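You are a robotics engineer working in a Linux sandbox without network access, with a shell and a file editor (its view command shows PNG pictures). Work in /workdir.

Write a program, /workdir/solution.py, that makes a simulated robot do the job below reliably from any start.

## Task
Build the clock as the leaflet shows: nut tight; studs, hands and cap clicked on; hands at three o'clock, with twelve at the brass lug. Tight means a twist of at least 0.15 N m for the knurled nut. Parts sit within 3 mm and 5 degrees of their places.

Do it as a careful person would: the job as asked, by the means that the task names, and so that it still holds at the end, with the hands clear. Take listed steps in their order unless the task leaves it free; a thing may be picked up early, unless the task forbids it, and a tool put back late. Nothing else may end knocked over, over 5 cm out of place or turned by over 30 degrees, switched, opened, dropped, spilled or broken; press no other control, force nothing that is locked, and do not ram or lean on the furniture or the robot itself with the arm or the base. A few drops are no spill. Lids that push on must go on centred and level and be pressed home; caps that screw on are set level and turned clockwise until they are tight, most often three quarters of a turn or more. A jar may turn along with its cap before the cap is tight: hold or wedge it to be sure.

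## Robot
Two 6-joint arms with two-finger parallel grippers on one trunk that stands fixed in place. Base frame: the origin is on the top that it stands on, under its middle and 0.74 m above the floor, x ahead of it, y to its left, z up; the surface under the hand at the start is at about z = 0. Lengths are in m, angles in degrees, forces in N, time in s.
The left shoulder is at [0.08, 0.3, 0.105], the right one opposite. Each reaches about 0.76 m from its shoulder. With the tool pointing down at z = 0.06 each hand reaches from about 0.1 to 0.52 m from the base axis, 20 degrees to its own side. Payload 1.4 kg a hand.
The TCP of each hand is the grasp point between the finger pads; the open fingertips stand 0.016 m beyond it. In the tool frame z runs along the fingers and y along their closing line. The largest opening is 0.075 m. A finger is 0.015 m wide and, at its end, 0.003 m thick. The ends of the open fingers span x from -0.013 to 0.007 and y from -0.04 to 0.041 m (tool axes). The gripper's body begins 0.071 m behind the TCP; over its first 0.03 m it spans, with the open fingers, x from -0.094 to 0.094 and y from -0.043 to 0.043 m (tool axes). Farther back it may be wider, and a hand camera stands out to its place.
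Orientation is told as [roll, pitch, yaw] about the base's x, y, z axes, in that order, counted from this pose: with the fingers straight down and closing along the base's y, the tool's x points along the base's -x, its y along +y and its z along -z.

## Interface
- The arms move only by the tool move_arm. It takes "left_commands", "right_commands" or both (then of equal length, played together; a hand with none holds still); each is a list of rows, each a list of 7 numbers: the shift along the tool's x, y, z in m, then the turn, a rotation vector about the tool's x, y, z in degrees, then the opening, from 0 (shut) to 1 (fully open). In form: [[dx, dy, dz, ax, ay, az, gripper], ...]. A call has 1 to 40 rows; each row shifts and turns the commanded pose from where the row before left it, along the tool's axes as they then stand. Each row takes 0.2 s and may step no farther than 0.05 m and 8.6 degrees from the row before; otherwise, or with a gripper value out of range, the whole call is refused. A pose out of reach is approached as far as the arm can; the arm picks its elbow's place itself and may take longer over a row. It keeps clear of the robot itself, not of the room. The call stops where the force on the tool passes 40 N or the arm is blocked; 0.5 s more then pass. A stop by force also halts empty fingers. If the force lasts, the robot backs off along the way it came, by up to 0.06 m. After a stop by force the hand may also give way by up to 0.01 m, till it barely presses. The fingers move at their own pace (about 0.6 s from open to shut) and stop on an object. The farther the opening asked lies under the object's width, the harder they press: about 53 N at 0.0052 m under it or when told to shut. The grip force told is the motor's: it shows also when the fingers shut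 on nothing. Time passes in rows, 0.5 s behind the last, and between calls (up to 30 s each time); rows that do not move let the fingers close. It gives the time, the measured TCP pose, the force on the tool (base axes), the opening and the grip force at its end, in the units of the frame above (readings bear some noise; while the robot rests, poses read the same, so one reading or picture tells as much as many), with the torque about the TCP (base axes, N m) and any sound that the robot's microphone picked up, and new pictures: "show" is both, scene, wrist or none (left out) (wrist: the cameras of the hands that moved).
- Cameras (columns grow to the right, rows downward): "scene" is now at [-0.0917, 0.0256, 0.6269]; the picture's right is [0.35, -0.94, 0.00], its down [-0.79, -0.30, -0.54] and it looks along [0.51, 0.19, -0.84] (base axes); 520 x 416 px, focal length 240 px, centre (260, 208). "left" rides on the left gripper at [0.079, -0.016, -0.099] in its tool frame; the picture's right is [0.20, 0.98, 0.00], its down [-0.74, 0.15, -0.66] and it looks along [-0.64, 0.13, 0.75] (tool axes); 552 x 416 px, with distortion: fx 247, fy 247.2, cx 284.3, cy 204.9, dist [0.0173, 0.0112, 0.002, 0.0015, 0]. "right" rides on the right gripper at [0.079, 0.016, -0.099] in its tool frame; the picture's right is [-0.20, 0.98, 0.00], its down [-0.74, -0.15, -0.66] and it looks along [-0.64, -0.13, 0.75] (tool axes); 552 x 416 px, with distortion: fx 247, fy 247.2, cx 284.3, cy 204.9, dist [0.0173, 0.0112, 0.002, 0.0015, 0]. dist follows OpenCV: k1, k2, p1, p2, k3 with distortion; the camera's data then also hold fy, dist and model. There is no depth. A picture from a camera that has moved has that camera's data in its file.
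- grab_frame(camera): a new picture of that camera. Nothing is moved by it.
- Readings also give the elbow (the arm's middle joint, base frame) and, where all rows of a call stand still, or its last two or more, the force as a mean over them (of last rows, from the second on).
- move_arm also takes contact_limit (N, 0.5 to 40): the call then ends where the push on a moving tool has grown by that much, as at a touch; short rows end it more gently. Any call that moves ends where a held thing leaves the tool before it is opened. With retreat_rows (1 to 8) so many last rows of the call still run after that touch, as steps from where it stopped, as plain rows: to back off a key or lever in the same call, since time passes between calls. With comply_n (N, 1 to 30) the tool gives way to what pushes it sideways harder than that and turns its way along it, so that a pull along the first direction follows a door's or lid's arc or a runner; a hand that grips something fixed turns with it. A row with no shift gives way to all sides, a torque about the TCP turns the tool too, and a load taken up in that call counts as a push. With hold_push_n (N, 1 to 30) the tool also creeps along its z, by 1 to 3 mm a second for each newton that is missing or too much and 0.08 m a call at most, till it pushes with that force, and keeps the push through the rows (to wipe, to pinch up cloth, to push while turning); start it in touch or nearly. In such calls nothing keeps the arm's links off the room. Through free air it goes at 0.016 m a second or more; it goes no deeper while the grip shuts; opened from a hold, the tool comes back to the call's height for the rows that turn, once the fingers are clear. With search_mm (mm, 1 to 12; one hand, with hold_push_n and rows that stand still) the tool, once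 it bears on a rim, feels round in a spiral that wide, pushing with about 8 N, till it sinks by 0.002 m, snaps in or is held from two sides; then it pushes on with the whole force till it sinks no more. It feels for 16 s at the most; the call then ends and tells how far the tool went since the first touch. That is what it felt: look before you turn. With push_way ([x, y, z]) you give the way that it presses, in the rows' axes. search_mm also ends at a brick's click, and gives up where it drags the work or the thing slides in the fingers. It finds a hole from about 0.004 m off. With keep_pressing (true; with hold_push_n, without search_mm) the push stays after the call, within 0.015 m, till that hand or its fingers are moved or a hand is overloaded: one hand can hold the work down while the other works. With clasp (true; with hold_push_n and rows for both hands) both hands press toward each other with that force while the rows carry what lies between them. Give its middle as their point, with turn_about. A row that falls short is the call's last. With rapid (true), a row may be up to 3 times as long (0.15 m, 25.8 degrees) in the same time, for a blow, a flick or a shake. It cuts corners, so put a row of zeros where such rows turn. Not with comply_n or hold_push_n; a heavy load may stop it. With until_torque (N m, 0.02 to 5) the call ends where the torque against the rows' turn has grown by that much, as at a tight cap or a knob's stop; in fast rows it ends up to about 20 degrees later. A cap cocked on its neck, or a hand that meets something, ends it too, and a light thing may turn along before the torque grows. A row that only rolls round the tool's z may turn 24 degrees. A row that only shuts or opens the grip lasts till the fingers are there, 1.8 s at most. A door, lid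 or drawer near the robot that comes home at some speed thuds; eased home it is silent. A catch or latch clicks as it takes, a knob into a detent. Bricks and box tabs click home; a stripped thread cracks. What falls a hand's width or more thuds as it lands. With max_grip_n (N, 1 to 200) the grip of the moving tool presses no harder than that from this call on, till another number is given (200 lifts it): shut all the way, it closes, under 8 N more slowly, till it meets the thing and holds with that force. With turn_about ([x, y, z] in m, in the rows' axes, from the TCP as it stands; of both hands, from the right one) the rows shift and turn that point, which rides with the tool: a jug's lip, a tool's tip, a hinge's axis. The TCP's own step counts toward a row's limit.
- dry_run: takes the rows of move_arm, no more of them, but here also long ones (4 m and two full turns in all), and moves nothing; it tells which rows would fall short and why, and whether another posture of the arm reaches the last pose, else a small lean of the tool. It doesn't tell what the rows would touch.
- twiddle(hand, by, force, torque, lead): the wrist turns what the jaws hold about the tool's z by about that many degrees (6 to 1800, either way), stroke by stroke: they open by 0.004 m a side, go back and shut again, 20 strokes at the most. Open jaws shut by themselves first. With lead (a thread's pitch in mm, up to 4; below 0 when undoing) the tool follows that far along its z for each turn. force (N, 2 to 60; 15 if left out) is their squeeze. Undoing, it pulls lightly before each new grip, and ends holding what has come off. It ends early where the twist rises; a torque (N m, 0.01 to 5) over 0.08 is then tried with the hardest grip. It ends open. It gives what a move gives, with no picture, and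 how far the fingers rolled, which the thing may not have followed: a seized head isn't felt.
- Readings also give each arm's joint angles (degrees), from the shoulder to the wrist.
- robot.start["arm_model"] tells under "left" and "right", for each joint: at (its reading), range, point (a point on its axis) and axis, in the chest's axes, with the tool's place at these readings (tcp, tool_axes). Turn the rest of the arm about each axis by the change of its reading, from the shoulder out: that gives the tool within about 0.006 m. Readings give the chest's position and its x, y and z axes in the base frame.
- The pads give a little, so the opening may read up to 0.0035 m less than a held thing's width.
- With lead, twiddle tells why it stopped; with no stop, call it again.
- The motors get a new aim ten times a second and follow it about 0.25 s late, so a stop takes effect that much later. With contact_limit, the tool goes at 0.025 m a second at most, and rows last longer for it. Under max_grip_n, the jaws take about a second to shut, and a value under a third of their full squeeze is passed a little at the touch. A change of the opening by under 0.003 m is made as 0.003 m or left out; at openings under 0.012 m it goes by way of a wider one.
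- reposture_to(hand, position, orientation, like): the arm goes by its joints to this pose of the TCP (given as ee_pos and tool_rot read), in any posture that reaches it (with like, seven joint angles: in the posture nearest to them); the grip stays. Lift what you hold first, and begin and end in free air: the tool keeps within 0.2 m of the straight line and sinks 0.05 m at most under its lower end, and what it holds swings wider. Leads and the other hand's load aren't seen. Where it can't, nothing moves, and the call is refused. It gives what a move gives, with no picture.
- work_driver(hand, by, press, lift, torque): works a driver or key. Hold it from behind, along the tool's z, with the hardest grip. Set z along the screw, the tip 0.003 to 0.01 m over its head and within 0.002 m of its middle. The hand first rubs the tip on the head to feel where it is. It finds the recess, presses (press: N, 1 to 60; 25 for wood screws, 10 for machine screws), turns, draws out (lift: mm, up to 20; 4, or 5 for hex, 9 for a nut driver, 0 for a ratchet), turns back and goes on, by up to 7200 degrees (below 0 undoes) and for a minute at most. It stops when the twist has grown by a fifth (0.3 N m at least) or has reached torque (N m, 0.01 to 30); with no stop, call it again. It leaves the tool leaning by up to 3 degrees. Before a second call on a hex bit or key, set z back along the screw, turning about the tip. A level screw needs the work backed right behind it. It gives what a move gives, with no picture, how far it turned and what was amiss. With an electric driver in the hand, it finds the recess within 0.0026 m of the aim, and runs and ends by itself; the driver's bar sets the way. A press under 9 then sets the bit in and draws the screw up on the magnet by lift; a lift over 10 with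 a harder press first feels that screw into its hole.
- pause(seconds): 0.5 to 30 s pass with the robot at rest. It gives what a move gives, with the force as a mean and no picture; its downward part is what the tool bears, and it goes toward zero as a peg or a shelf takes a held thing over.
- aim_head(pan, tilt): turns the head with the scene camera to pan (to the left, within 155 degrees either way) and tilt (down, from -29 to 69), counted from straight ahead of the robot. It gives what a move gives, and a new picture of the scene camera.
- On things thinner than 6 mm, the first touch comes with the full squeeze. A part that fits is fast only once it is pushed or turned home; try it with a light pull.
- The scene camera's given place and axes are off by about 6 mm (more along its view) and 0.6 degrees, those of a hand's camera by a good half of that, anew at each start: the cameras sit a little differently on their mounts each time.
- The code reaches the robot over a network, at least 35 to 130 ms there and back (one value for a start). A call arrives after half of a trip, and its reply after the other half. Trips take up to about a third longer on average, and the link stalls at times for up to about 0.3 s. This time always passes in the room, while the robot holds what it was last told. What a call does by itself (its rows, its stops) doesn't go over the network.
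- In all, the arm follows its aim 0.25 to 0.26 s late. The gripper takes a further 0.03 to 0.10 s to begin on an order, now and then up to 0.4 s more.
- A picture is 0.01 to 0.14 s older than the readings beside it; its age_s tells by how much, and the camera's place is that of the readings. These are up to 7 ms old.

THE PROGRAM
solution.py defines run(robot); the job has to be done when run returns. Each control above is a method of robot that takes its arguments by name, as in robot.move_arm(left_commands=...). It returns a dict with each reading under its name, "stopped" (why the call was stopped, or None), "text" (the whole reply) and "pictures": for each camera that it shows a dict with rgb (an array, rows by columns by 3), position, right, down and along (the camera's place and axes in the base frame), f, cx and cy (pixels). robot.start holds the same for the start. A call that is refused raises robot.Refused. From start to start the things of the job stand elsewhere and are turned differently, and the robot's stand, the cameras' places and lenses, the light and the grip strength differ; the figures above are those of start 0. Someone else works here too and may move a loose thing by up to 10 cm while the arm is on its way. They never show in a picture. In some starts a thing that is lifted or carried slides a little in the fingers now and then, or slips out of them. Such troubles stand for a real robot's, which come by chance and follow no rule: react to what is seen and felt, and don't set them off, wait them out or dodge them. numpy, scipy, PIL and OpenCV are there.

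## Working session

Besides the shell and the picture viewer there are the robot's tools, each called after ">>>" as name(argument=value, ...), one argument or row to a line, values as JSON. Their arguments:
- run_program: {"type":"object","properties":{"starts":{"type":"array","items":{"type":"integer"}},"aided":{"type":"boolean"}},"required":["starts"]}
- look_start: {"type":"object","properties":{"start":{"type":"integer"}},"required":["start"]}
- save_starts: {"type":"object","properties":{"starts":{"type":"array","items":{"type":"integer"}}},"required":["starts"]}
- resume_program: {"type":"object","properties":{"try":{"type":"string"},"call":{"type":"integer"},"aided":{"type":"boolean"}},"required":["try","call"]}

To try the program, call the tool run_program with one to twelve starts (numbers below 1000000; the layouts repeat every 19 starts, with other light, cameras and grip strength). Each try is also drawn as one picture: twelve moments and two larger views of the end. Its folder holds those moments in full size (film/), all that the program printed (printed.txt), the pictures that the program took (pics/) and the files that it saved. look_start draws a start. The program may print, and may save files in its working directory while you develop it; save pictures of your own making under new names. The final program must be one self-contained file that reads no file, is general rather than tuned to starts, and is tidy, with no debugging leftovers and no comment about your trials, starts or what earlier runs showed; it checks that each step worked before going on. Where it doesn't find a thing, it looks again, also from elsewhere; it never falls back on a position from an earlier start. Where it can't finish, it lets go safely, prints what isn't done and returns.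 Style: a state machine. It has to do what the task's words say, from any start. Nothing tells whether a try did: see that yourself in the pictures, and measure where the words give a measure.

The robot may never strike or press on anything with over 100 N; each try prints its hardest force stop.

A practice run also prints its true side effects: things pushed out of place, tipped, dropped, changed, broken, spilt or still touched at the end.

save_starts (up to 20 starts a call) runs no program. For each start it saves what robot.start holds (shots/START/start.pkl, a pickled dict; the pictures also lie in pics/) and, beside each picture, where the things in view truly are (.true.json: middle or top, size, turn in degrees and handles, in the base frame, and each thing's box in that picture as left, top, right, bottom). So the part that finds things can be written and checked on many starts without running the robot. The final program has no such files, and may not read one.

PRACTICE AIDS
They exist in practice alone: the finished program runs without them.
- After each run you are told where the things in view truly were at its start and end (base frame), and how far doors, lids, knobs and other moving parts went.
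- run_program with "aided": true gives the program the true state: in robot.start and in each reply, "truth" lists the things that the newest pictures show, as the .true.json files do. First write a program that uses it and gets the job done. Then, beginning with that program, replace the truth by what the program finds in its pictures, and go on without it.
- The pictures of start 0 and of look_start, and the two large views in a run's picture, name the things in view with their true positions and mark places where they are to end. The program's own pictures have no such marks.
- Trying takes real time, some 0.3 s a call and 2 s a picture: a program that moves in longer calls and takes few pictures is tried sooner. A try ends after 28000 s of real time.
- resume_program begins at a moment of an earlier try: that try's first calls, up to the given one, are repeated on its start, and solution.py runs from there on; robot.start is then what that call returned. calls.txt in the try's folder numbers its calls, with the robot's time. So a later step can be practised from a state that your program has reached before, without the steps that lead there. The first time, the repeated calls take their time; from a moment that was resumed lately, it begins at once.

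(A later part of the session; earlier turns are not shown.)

View /workdir/pics/a.png

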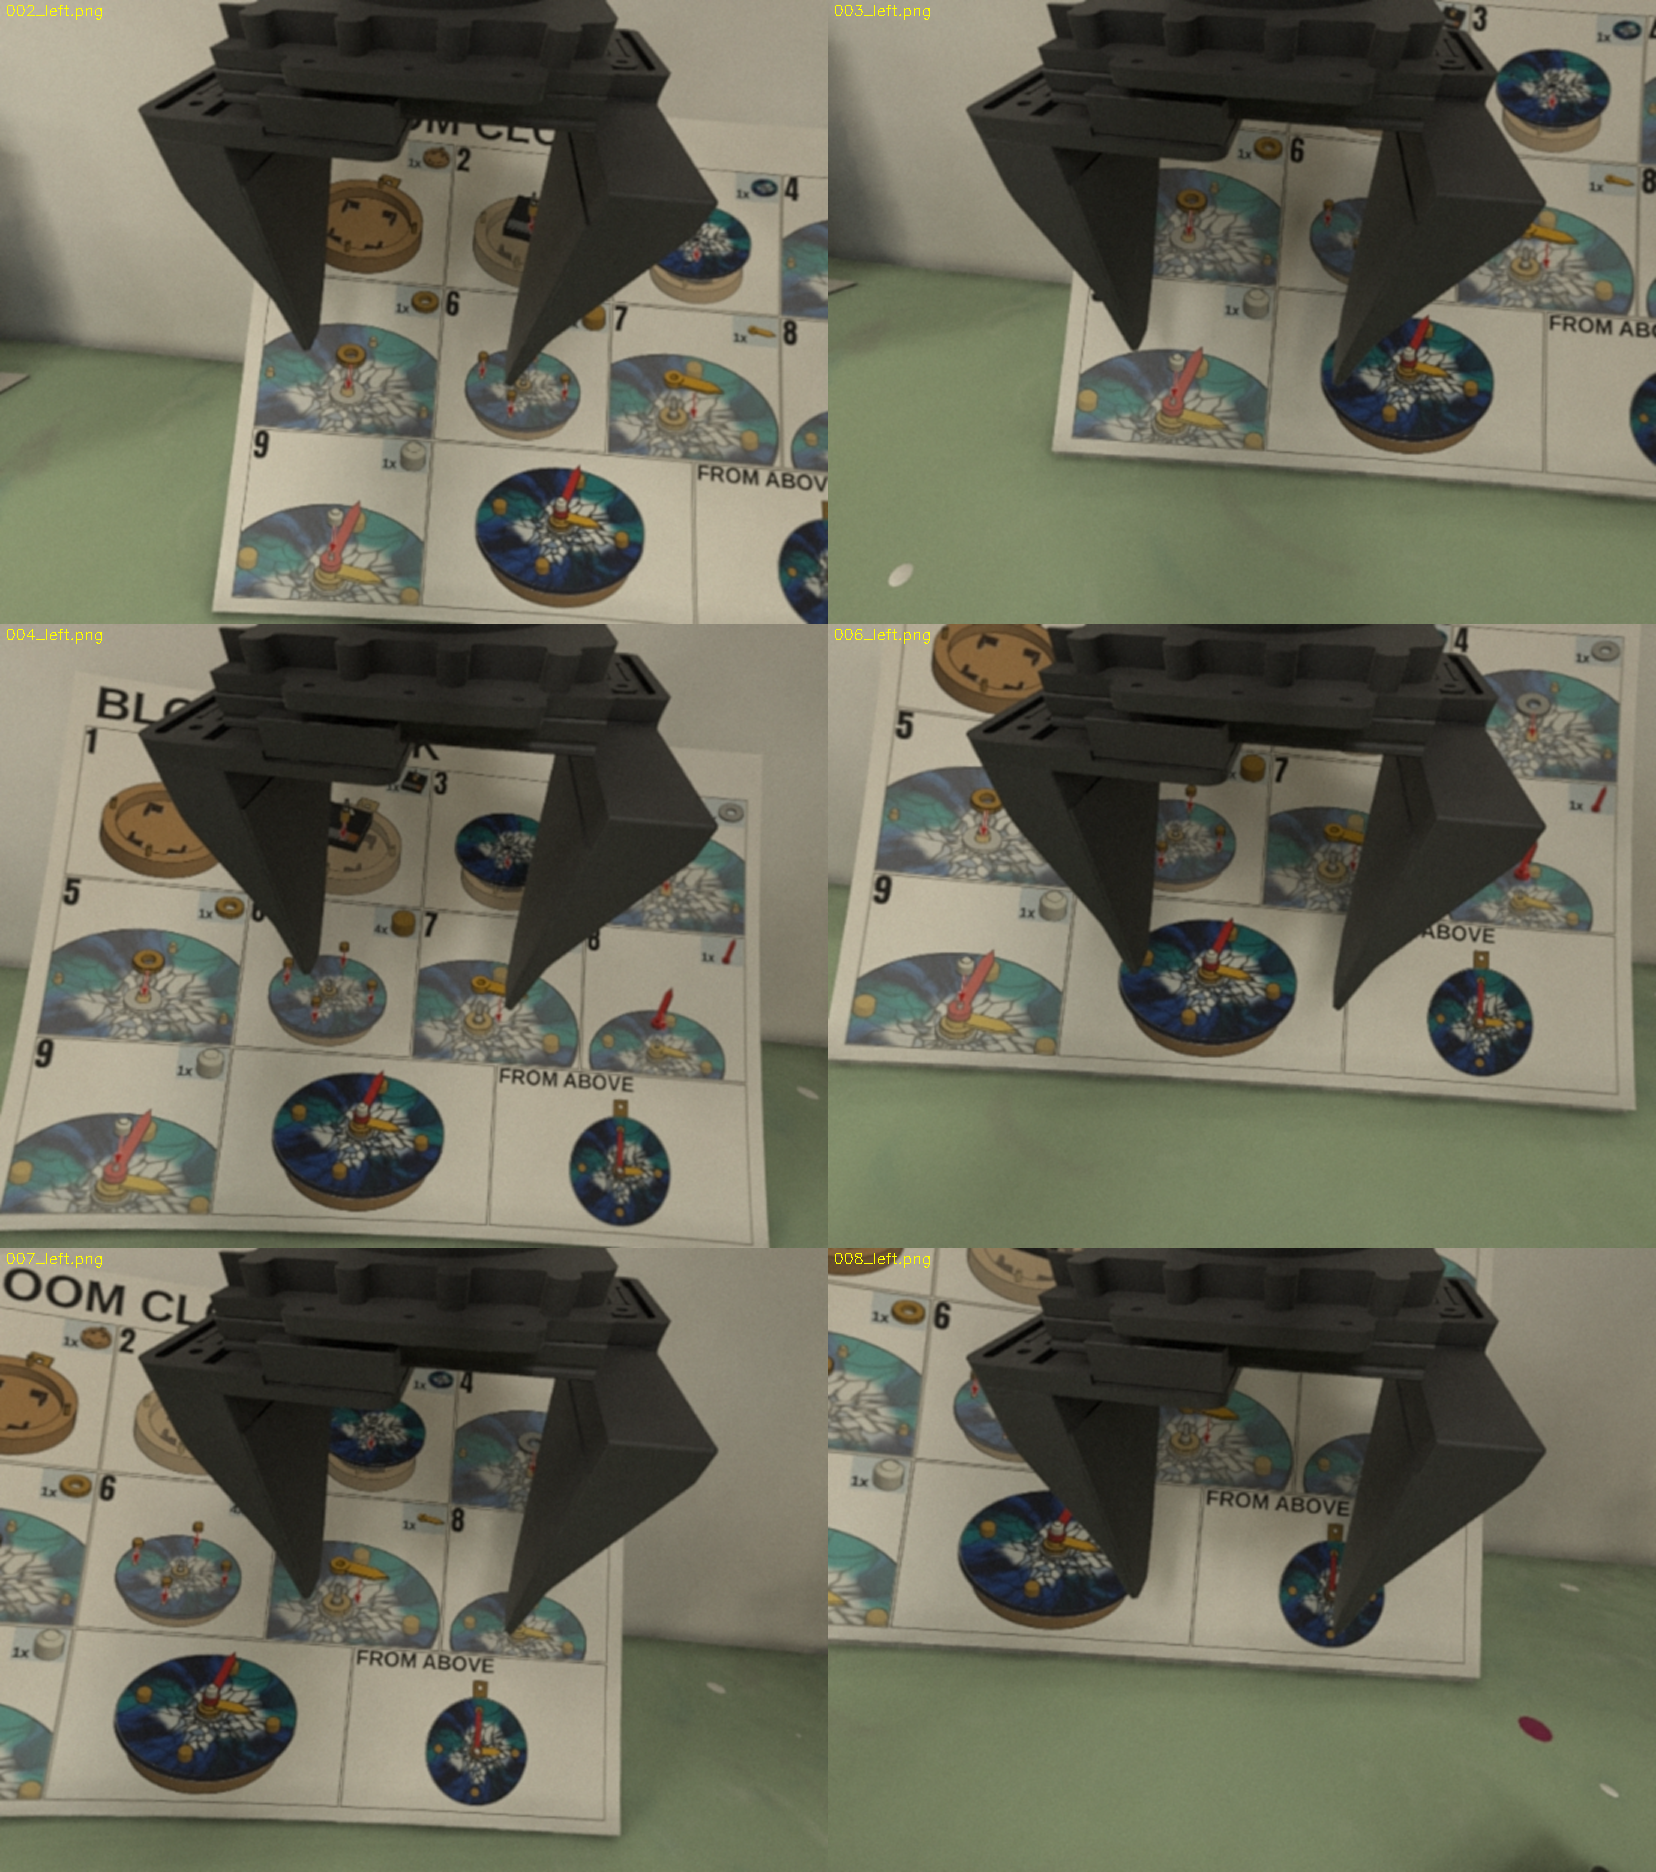

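View /workdir/pics/b.png

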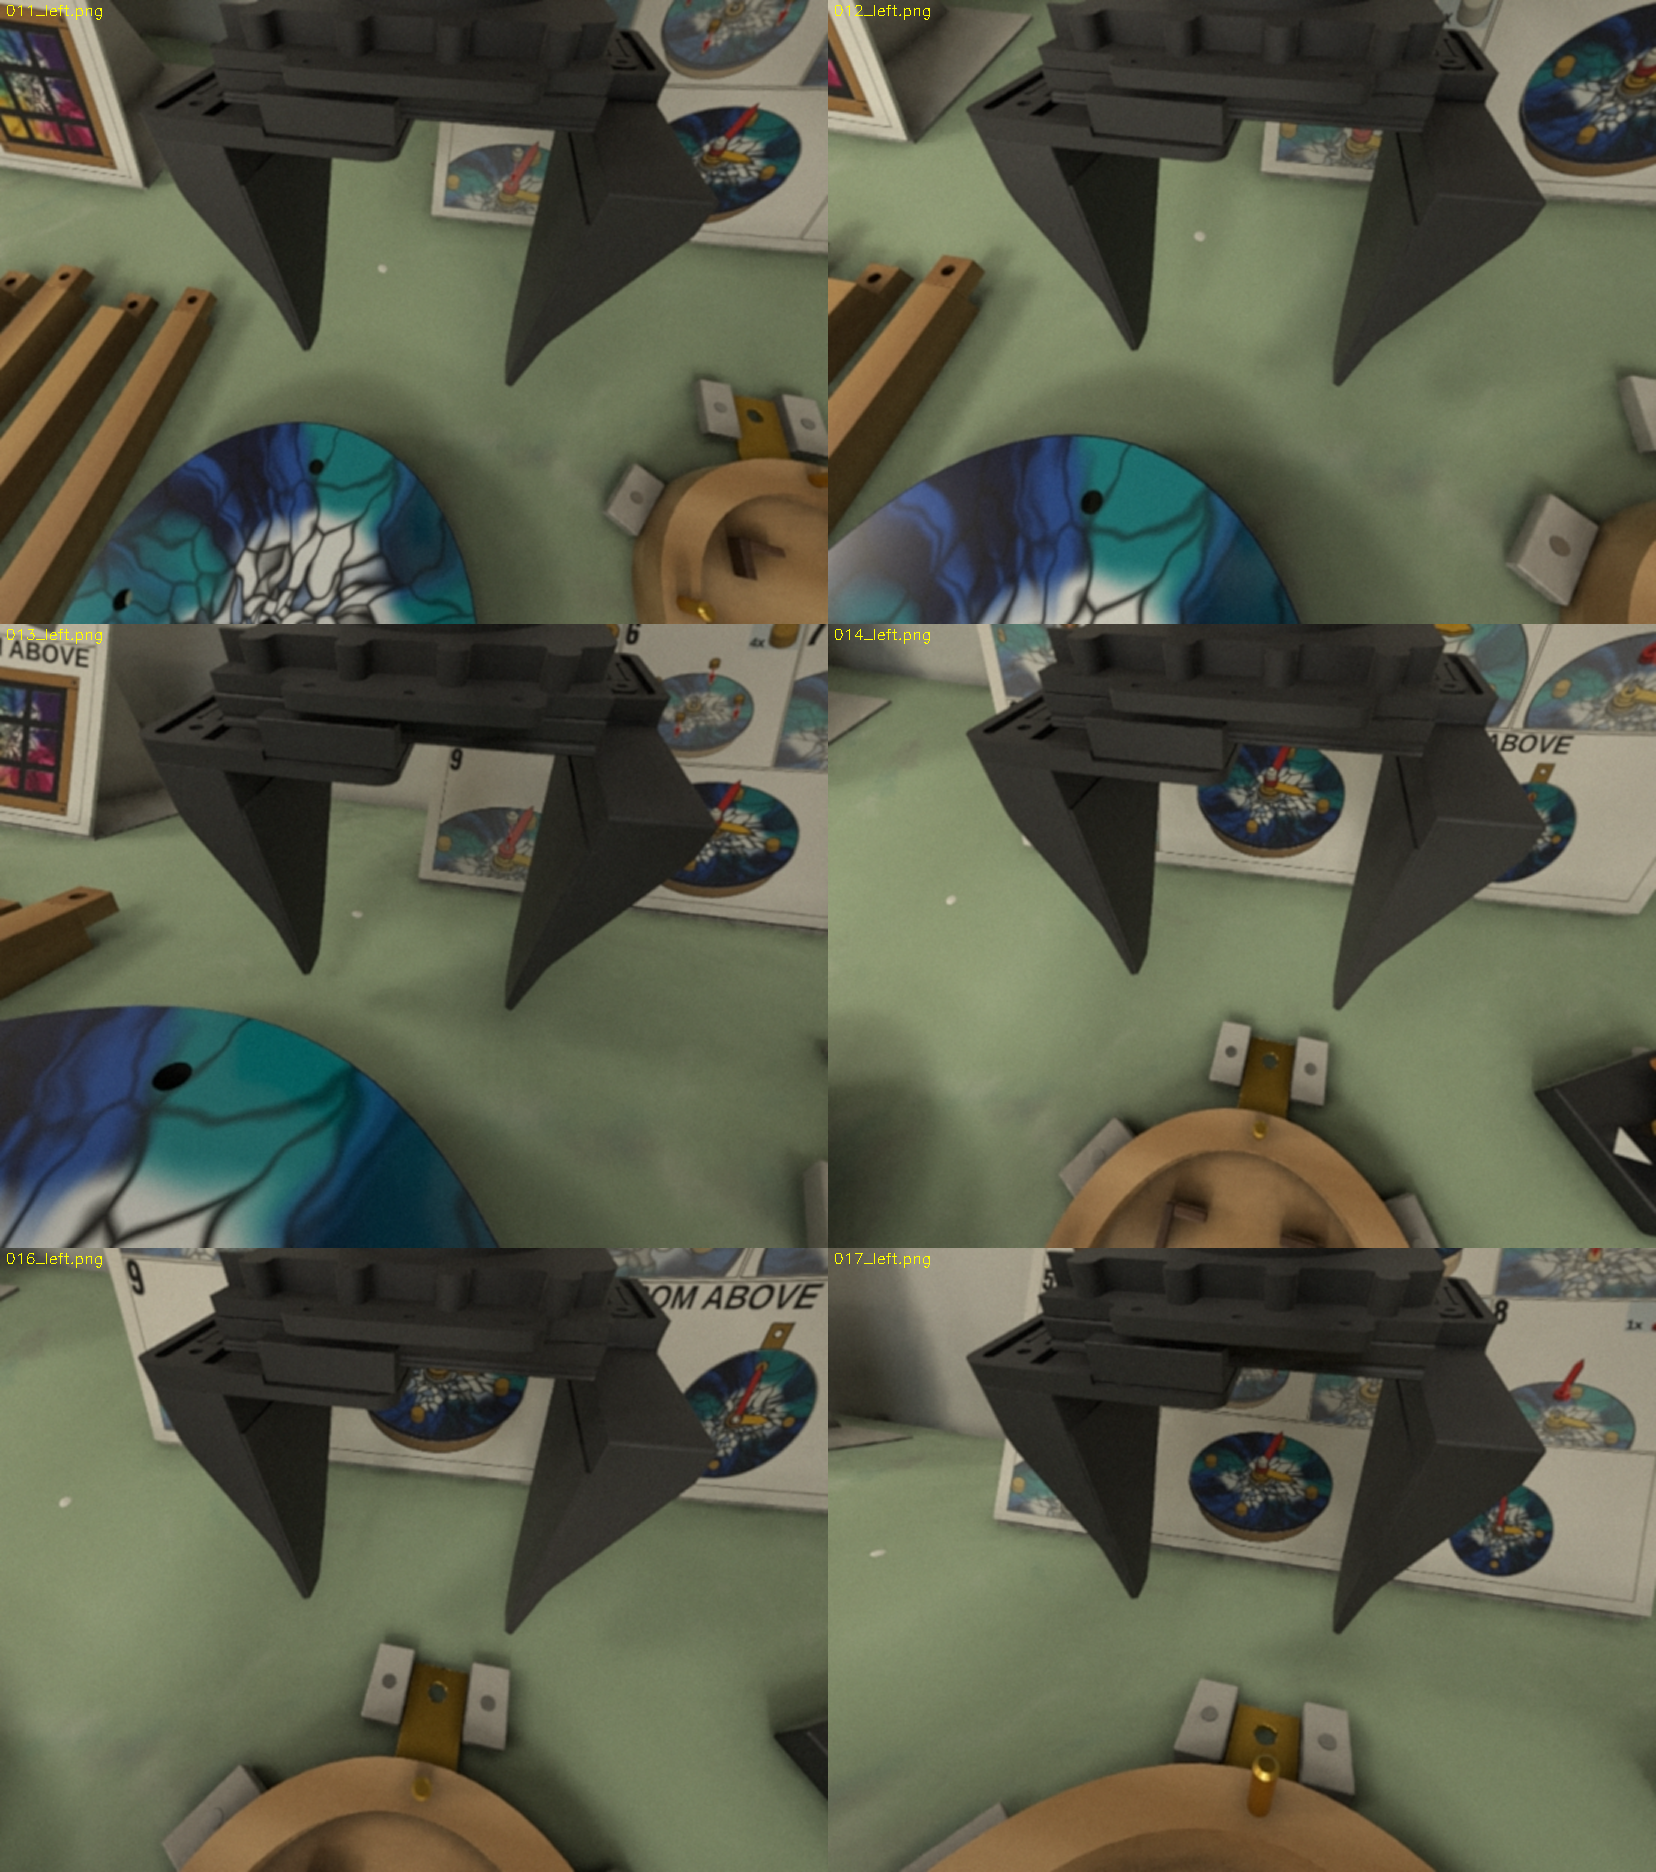

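```bash
cd /workdir && cat > dev/base.py <<'EOF'
import numpy as np, cv2, pickle, time
from scipy.spatial.transform import Rotation as Rot
np.set_printoptions(suppress=True, linewidth=200)
R0 = np.diag([-1., 1., -1.])
def rpy2R(rpy): return Rot.from_euler('xyz', rpy, degrees=True).as_matrix() @ R0
def R2rpy(R): return Rot.from_matrix(R @ R0.T).as_euler('xyz', degrees=True)
def rv2R(v): return cv2.Rodrigues(np.asarray(v, float))[0]
def R2rv(R): return Rot.from_matrix(R).as_rotvec()
class Kin:
    def __init__(s, start, side):
        m = start['arm_model'][side]; s.idx = [i for i in range(7) if np.linalg.norm(m['axis'][i]) > .5]
        c = np.array(start['chest position'])
        s.q0 = np.radians(m['at'])[s.idx]; s.lim = np.radians(m['range'])[s.idx]
        s.pt = np.array(m['point'])[s.idx] + c
        s.ax = np.array(m['axis'])[s.idx]; s.ax /= np.linalg.norm(s.ax, axis=1)[:, None]
        s.p0 = np.array(m['tcp']) + c
        u, _, vt = np.linalg.svd(np.array(m['tool_axes']).T); s.R0 = u @ vt
    def fk(s, q, full=False):
        R = np.eye(3); t = np.zeros(3); P = []; A = []
        for i in range(6):
            P.append(R @ s.pt[i] + t); A.append(R @ s.ax[i])
            Ri = rv2R(s.ax[i] * (q[i] - s.q0[i]))
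            t = t + R @ (s.pt[i] - Ri @ s.pt[i]); R = R @ Ri
        p = R @ s.p0 + t
        if full: return p, R @ s.R0, np.array(P), np.array(A)
        return p, R @ s.R0
    def jac(s, q):
        p, R, P, A = s.fk(q, True)
        return p, R, np.vstack([np.cross(A, p - P).T, A.T])
    def ik(s, p, R, q=None, n=60):
        q = s.q0.copy() if q is None else np.array(q, float)
        for _ in range(n):
            pc, Rc, J = s.jac(q)
            e = np.r_[p - pc, R2rv(R @ Rc.T)]
            if np.abs(e).max() < 1e-5: break
            d = J.T @ np.linalg.solve(J @ J.T + 1e-5*np.eye(6), e)
            q = q + d * min(1, .3/np.abs(d).max())
        m = np.minimum(q - s.lim[:,0], s.lim[:,1] - q).min()
        return q, (np.degrees(m) if np.abs(e).max() < 1e-3 else -99)
class Arm:
    def __init__(s, robot, side):
        s.r = robot; s.side = side; s.last = robot.start; s.kin = Kin(robot.start, side)
        s.p, s.R = s.read(); s.g = min(1.0, s.last[side+'_opening']/0.075); s.log = []
    def read(s):
        return np.array(s.last[s.side+'_ee_pos']), rpy2R(s.last[s.side+'_tool_rot'])
    def q(s): return np.radians(s.last[s.side+'_joint angles'])[s.kin.idx]
    def rows(s, p, R, g=None, step=0.04, astep=8.0):
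        g = s.g if g is None else g
        rv = Rot.from_matrix(s.R.T @ R).as_rotvec()
        n = max(1, int(np.ceil(np.linalg.norm(p - s.p)/step)), int(np.ceil(np.degrees(np.linalg.norm(rv))/astep)))
        rows = []; Rc = s.R.copy(); d = (p - s.p)/n; dR = Rot.from_rotvec(rv/n).as_matrix()
        q = s.q()
        for i in range(n):
            rows.append([*(Rc.T @ d), *np.degrees(rv/n), g]); Rc = Rc @ dR
            q, m = s.kin.ik(s.p + d*(i+1), Rc, q)
            if m < 1: print('SKIP unreachable', p, R2rpy(R), i, np.degrees(q).round()); return None
        s.p, s.R, s.g = np.array(p, float), R, g
        return [[float(v) for v in r] for r in rows]
    def call(s, rows, **kw):
        s.last = s.r.move_arm(**{s.side+'_commands': rows}, **kw)
        t = s.last['text']
        if s.last['stopped'] or 'out of reach' in t:
            print('!!', s.last['stopped'], [l for l in t.split('\n') if 'reach' in l]); s.p, s.R = s.read()
        s.log.append(dict(cmd=(s.p.copy(), s.R.copy()), rep={k: v for k, v in s.last.items()}))
        return s.last
    def go(s, p, R, g=None, still=1, step=0.04, **kw):
        rows = s.rows(np.array(p, float), R, g, step)
        if rows is None: return None
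        rows += [[0,0,0,0,0,0,s.g]]*still
        while rows:
            s.call(rows[:40], **kw); rows = rows[40:]
        s.say(); return s.last
    def say(s):
        pm, Rm = s.read()
        print(s.side[0], s.last['time_s'], 'cmd', np.round(s.p,4), np.round(R2rpy(s.R),1), 'err', np.round((pm-s.p)*1000,1), np.round(np.degrees(Rot.from_matrix(Rm@s.R.T).as_rotvec()),1), 'F', s.last[s.side+'_force'], s.last[s.side+'_joint angles'], s.last[s.side+'_opening'])
EOF
cat > /tmp/t.py <<'EOF'
import sys; sys.path.insert(0,'/workdir/dev')
from base import *
s=pickle.load(open('/workdir/shots/0/start.pkl','rb'))
K={a:Kin(s,a) for a in ('left','right')}
p,R=K['left'].fk(np.radians([28.2, 33.8,  71.9, 51.2, 97.0, 16.5])); print(p,R2rpy(R))
p,R=K['right'].fk(np.radians([-1.1, -27.2,  148.3, 35.6, 89.0, -26.4])); print(p,R2rpy(R))
for side,xy in (('left',(0.357,0.15)),('left',(0.307,0.05)),('right',(0.357,0.15)),('right',(0.307,0.15)),('right',(0.307,0.05)),('right',(0.2,-0.1)),('left',(0.2,-0.1)),('left',(0.3,-0.1)),('right',(0.5,0.0)),('left',(0.5,0.0))):
    for z in (0.04,0.07,0.10,0.14):
        k=K[side]; az=np.degrees(np.arctan2(xy[1]-k.pt[0][1],xy[0]-k.pt[0][0]))
        out=[]
        for dy in (0,-45,45,-90,90):
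            q,m=k.ik(np.array([*xy,z]),rpy2R([0,0,az+dy])); out.append(round(m))
            if dy==0: q0=q
        print(side,xy,z,round(az),out,np.degrees(q0).round())
EOF
python3 /tmp/t.py
```

```text
[0.48179862 0.08243809 0.07793025] [ -0.24643044 -24.07268816 -10.21772972]
[ 0.25862364 -0.32070828  0.02796195] [ -9.97873128 -21.19182151  27.37011307]
left (0.357, 0.15) 0.04 -27 [26, 27, 27, 30, 30] [27. 25. 93. 62. 90. -0.]
left (0.357, 0.15) 0.07 -27 [20, 21, 21, 23, 23] [27. 24. 88. 68. 90. -0.]
left (0.357, 0.15) 0.1 -27 [13, 14, 14, 16, 16] [27. 23. 82. 75. 90. -0.]
left (0.357, 0.15) 0.14 -27 [4, 5, 5, 7, 7] [27. 24. 72. 84. 90. -0.]
left (0.307, 0.05) 0.04 -45 [24, 26, 26, 28, 28] [45. 29. 87. 64. 90. -0.]
left (0.307, 0.05) 0.07 -45 [18, 19, 19, 22, 22] [45. 28. 82. 70. 90. -0.]
left (0.307, 0.05) 0.1 -45 [11, 13, 13, 15, 15] [45. 28. 76. 77. 90. -0.]
left (0.307, 0.05) 0.14 -45 [2, 3, 3, 6, 6] [45. 29. 65. 86. 90. -0.]
right (0.357, 0.15) 0.04 57 [-99, -99, -99, -99, -99] [57. 75.  8. 96. 90.  0.]
right (0.357, 0.15) 0.07 57 [-99, -99, -99, -99, -99] [ 57.  74.   5. 101.  90.   0.]
right (0.357, 0.15) 0.1 57 [-99, -99, -99, -99, -99] [ 56.  73.   2. 105.  90.   0.]
right (0.357, 0.15) 0.14 57 [-99, -99, -99, -99, -99] [ 57.  72.  -3. 111.  90.   0.]
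right (0.307, 0.15) 0.04 61 [-99, -99, -99, -99, -99] [61. 70. 18. 92. 90.  0.]
right (0.307, 0.15) 0.07 61 [-99, -99, -99, -99, -99] [61. 69. 13. 97. 90. -0.]
right (0.307, 0.15) 0.1 61 [-99, -99, -99, -99, -99] [ 61.  68.  10. 102.  90.   0.]
right (0.307, 0.15) 0.14 61 [-99, -99, -99, -99, -99] [ 61.  67.   6. 107.  90.   0.]
right (0.307, 0.05) 0.04 55 [11, 14, 14, 19, 19] [55. 49. 54. 77. 90. -0.]
right (0.307, 0.05) 0.07 55 [3, 7, 7, 13, 13] [55. 50. 45. 85. 90. -0.]
right (0.307, 0.05) 0.1 55 [-7, -1, -1, 6, 6] [55. 54. 31. 95. 90. -0.]
right (0.307, 0.05) 0.14 55 [-99, -99, -99, -5, -5] [ 55.  61.   9. 110.  90.  -0.]
right (0.2, -0.1) 0.04 55 [32, 32, 32, 32, 32] [ 55.   7. 117.  56.  90.  -0.]
right (0.2, -0.1) 0.07 55 [25, 25, 25, 25, 25] [ 55.   5. 112.  63.  90.  -0.]
right (0.2, -0.1) 0.1 55 [18, 18, 18, 18, 18] [ 55.   4. 106.  70.  90.  -0.]
right (0.2, -0.1) 0.14 55 [9, 9, 9, 9, 9] [55.  4. 97. 79. 90. -0.]
left (0.2, -0.1) 0.04 -71 [12, 15, 15, 20, 20] [71. 48. 57. 76. 90. -0.]
left (0.2, -0.1) 0.07 -71 [5, 8, 8, 14, 14] [71. 48. 49. 83. 90. -0.]
left (0.2, -0.1) 0.1 -71 [-4, 0, 0, 7, 7] [71. 51. 37. 92. 90. -0.]
left (0.2, -0.1) 0.14 -71 [-99, -17, -17, -4, -4] [ 71.  65.  -0. 115.  90.  -0.]
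left (0.3, -0.1) 0.04 -59 [-99, 1, 1, 12, 12] [ 59.  78.  -2. 104.  90.  -0.]
left (0.3, -0.1) 0.07 -59 [-99, -99, -99, 5, 5] [59. 64. 20. 96. 90. -0.]
left (0.3, -0.1) 0.1 -59 [-99, -99, -99, -5, -4] [ 59.  64.  15. 101.  90.  -0.]
left (0.3, -0.1) 0.14 -59 [-99, -99, -99, -99, -99] [ 59.  63.  10. 108.  90.  -0.]
right (0.5, 0.0) 0.04 34 [-99, -99, -99, -99, -99] [34. 71. 16. 92. 90.  0.]
right (0.5, 0.0) 0.07 34 [-99, -99, -99, -99, -99] [34. 70. 14. 96. 90. -0.]
right (0.5, 0.0) 0.1 34 [-99, -99, -99, -99, -99] [ 34.  68.  11. 101.  90.   0.]
right (0.5, 0.0) 0.14 34 [-99, -99, -99, -99, -99] [ 34.  67.   7. 106.  90.   0.]
left (0.5, 0.0) 0.04 -34 [-99, -99, -99, -99, -99] [34. 70. 18. 91. 90.  0.]
left (0.5, 0.0) 0.07 -34 [-99, -99, -99, -99, -99] [34. 69. 16. 95. 90.  0.]
left (0.5, 0.0) 0.1 -34 [-99, -99, -99, -99, -99] [34. 67. 13. 99. 90.  0.]
left (0.5, 0.0) 0.14 -34 [-99, -99, -99, -99, -99] [ 34.  66.  10. 105.  90.   0.]
```

```bash
cd /workdir && cat dev/base.py > solution.py; cat >> solution.py <<'EOF'
def run(robot):
    L = Arm(robot, 'left'); Rr = Arm(robot, 'right')
    L.go([0.47,0.3,0.20], rpy2R([0,-30,0]))
    L.go([0.52,0.29,0.30], rpy2R([0,-55,0]), show='wrist')
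    L.go([0.55,0.26,0.30], rpy2R([0,-50,0]), show='wrist')
    L.go([0.55,0.19,0.30], rpy2R([0,-50,0]), show='wrist')
    L.go([0.55,0.12,0.30], rpy2R([0,-50,0]), show='wrist')
    L.go([0.40,0.3,0.13], rpy2R([0,0,0]))
    L.go([0.27,0.38,0.16], rpy2R([0,0,0]), show='wrist')
    L.go([0.27,0.38,0.12], rpy2R([0,10,0]), show='wrist')
    L.go([0.26,0.38,0.08], rpy2R([0,15,0]), show='wrist')
    L.go([0.26,0.38,0.12], rpy2R([0,0,0]))
    L.go([0.32,0.15,0.12], rpy2R([0,5,0]), show='wrist')
    L.go([0.31,0.15,0.07], rpy2R([0,10,0]), show='wrist')
    L.go([0.31,0.15,0.07], rpy2R([0,0,-90]), show='wrist')
    L.go([0.27,0.15,0.07], rpy2R([0,0,0]), show='wrist')
    L.go([0.36,0.30,0.12], rpy2R([0,0,0]))
    Rr.go([0.41,-0.03,0.1], rpy2R([0,0,30]), show='wrist')
    Rr.go([0.41,-0.02,0.085], rpy2R([0,0,30]), show='wrist')
    Rr.go([0.43,-0.02,0.085], rpy2R([0,-20,30]), show='wrist')
    Rr.go([0.41,-0.02,0.085], rpy2R([0,0,110]), show='wrist')
    Rr.go([0.22,-0.10,0.12], rpy2R([0,10,25]), show='wrist')
    Rr.go([0.22,-0.10,0.07], rpy2R([0,0,25]), show='wrist')
    Rr.go([0.26,-0.03,0.05], rpy2R([0,0,25]), show='wrist')
    Rr.go([0.30,-0.10,0.05], rpy2R([0,0,25]), show='wrist')
    Rr.go([0.23,-0.12,0.05], rpy2R([0,0,25]), show='wrist')
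    Rr.go([0.17,-0.12,0.055], rpy2R([0,0,25]), show='both')
    Rr.go([0.3,-0.2,0.08], rpy2R([0,0,25]))
    p=Rr.p.copy()
    for ax in range(3):
        for d in (1,2,3,4,5,6,5,4,3,2,1,0):
            e=np.zeros(3); e[ax]=d*0.001
            Rr.go(p+e, Rr.R, still=0)
    for g in (0.75,0.5,0.3,0.15,0.0):
        Rr.go(p,Rr.R,g,still=3,show='wrist')
    pickle.dump(dict(L=L.log,R=Rr.log),open('log.pkl','wb'))
EOF
```

```text
(no output)
```

>>> run_program(
  starts=[0],
  aided=true,
)

```text
start 0: the program ran to its end; ended at 80 s after 64 calls; force stops 0; side effects: none; picture: runs/004_start0/film.png
truly, at the start (base frame, m): clock movement middle [0.394, -0.02, 0.027], turned 31.0 degrees; poured clock face middle [0.239, 0.381, 0.034], turned -89.0 degrees; washer middle [0.23, -0.026, 0.018], turned -65.0 degrees; knurled nut middle [0.255, -0.08, 0.019], turned -65.0 degrees; hour stud middle [0.119, -0.072, 0.022], turned -65.0 degrees; hour stud middle [0.137, -0.111, 0.022], turned -65.0 degrees; hour stud middle [0.156, -0.151, 0.022], turned -65.0 degrees; hour stud middle [0.175, -0.191, 0.022], turned -65.0 degrees; hour hand middle [0.197, -0.049, 0.019], turned -65.0 degrees; minute hand middle [0.196, -0.141, 0.019], turned 25.0 degrees; clock case middle [0.307, 0.15, 0.021], turned -90.0 degrees; clock leaflet middle [0.614, 0.157, 0.133], turned -88.0 degrees; long frame rail middle [0.282, 0.505, 0.011], turned 0.0 degrees; peg board middle [0.202, -0.105, 0.01], turned -65.0 degrees; short frame rail middle [0.282, 0.554, 0.011], turned 0.0 degrees; long frame rail middle [0.282, 0.603, 0.011], turned 0.0 degrees
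truly, at the end (base frame, m): clock movement middle [0.394, -0.02, 0.027], turned 31.0 degrees; poured clock face middle [0.239, 0.381, 0.034], turned -89.0 degrees; washer middle [0.23, -0.026, 0.018], turned -65.0 degrees; knurled nut middle [0.255, -0.08, 0.019], turned -65.0 degrees; hour stud middle [0.119, -0.072, 0.022], turned -65.0 degrees; hour stud middle [0.137, -0.111, 0.022], turned -65.0 degrees; hour stud middle [0.156, -0.151, 0.022], turned -65.0 degrees; hour stud middle [0.175, -0.191, 0.022], turned -65.0 degrees; hour hand middle [0.197, -0.049, 0.019], turned -65.0 degrees; minute hand middle [0.196, -0.141, 0.019], turned 25.0 degrees; centre cap middle [0.281, -0.135, 0.021], turned -65.0 degrees; peg board middle [0.202, -0.105, 0.01], turned -65.0 degrees; clock case middle [0.307, 0.15, 0.021], turned -90.0 degrees; long frame rail middle [0.282, 0.505, 0.011], turned 0.0 degrees; short frame rail middle [0.282, 0.554, 0.011], turned 0.0 degrees; clock leaflet middle [0.614, 0.157, 0.133], turned -88.0 degrees
F [0.2, 1.0, 0.5] [23.1, 8.2, 0.0, 106.2, 65.7, 90.2, -2.0] 0.0749
r 63.1 cmd [ 0.3   -0.2    0.082] [ 0.  0. 25.] err [-0.2  0.1 -1.6] [-0.2  0.1  0.1] F [0.7, 0.5, -0.6] [23.1, 8.0, 0.0, 106.2, 66.0, 90.2, -2.0] 0.0749
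r 63.9 cmd [ 0.3   -0.2    0.083] [ 0.  0. 25.] err [-1.  -0.2 -1.5] [-0.2  0.2  0.1] F [0.6, 0.7, -0.9] [23.1, 7.9, 0.0, 106.2, 66.3, 90.2, -2.0] 0.0749
r 64.8 cmd [ 0.3   -0.2    0.084] [ 0.  0. 25.] err [-1.2 -0.5 -1.5] [-0.3  0.3  0.1] F [-1.0, -0.1, -0.9] [23.1, 7.8, 0.0, 106.1, 66.5, 90.2, -2.1] 0.0749
r 65.6 cmd [ 0.3   -0.2    0.085] [ 0.  0. 25.] err [-1.1 -0.6 -1.5] [-0.3  0.3  0.1] F [0.0, 0.8, 0.5] [23.1, 7.8, 0.0, 105.8, 66.8, 90.2, -2.1] 0.0749
r 66.4 cmd [ 0.3   -0.2    0.086] [ 0.  0. 25.] err [-1.9  0.  -2. ] [-0.3  0.3  0.2] F [-0.1, 0.3, -0.9] [23.2, 7.7, 0.0, 105.8, 66.9, 90.2, -2.0] 0.0749
r 67.2 cmd [ 0.3   -0.2    0.085] [ 0.  0. 25.] err [-1.4 -0.5 -1.3] [-0.2  0.2  0.1] F [0.5, 0.7, 0.3] [23.1, 7.7, 0.0, 105.8, 66.8, 90.2, -2.1] 0.0749
r 68.0 cmd [ 0.3   -0.2    0.084] [ 0.  0. 25.] err [-0.7 -0.3 -0.5] [-0.2  0.1  0.1] F [-0.1, 0.6, -0.4] [23.1, 7.7, 0.0, 105.8, 66.7, 90.2, -2.1] 0.0749
r 68.9 cmd [ 0.3   -0.2    0.083] [ 0.  0. 25.] err [ 0.  -0.1  0.4] [-0.2  0.   0.1] F [-0.2, 0.2, -0.5] [23.1, 7.7, 0.0, 105.8, 66.5, 90.2, -2.1] 0.0749
r 69.7 cmd [ 0.3   -0.2    0.082] [ 0.  0. 25.] err [0.  0.  0.5] [-0.2 -0.1  0.1] F [-0.1, 0.9, 0.7] [23.1, 7.7, 0.0, 106.0, 66.3, 90.2, -2.1] 0.0749
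r 70.5 cmd [ 0.3   -0.2    0.081] [ 0.  0. 25.] err [-0.1  0.   0.7] [-0.2 -0.1  0.1] F [0.0, 0.3, 0.4] [23.1, 7.7, 0.0, 106.2, 66.0, 90.2, -2.1] 0.0749
r 71.3 cmd [ 0.3  -0.2   0.08] [ 0.  0. 25.] err [0.2 0.  1.2] [-0.1 -0.2  0.1] F [0.9, -0.3, 0.2] [23.1, 7.7, 0.0, 106.3, 65.9, 90.2, -2.0] 0.0749
r 73.0 cmd [ 0.3  -0.2   0.08] [ 0.  0. 25.] err [0.  0.3 0.2] [-0.1 -0.2  0.2] F [-0.7, 0.5, 0.7] [23.1, 7.7, 0.0, 106.6, 65.6, 90.2, -2.0] 0.056
r 74.6 cmd [ 0.3  -0.2   0.08] [ 0.  0. 25.] err [0.3 0.5 0.1] [-0.1 -0.3  0.2] F [-0.3, 0.7, 1.0] [23.2, 7.7, 0.0, 106.6, 65.5, 90.2, -2.0] 0.0381
r 76.2 cmd [ 0.3  -0.2   0.08] [ 0.  0. 25.] err [-0.9  0.2 -0.8] [-0.2 -0.1  0.2] F [-0.1, -0.5, -1.0] [23.2, 7.7, 0.0, 106.8, 65.4, 90.2, -2.0] 0.023
r 77.8 cmd [ 0.3  -0.2   0.08] [ 0.  0. 25.] err [-1.   0.2 -0.8] [-0.2 -0.1  0.2] F [0.7, 0.7, 0.0] [23.2, 7.7, 0.0, 106.8, 65.5, 90.2, -2.0] 0.0109
r 79.5 cmd [ 0.3  -0.2   0.08] [ 0.  0. 25.] err [-1.   0.2 -0.8] [-0.2 -0.1  0.2] F [-0.6, 0.2, -0.9] [23.2, 7.7, 0.0, 106.8, 65.5, 90.2, -2.0] 0.0
```

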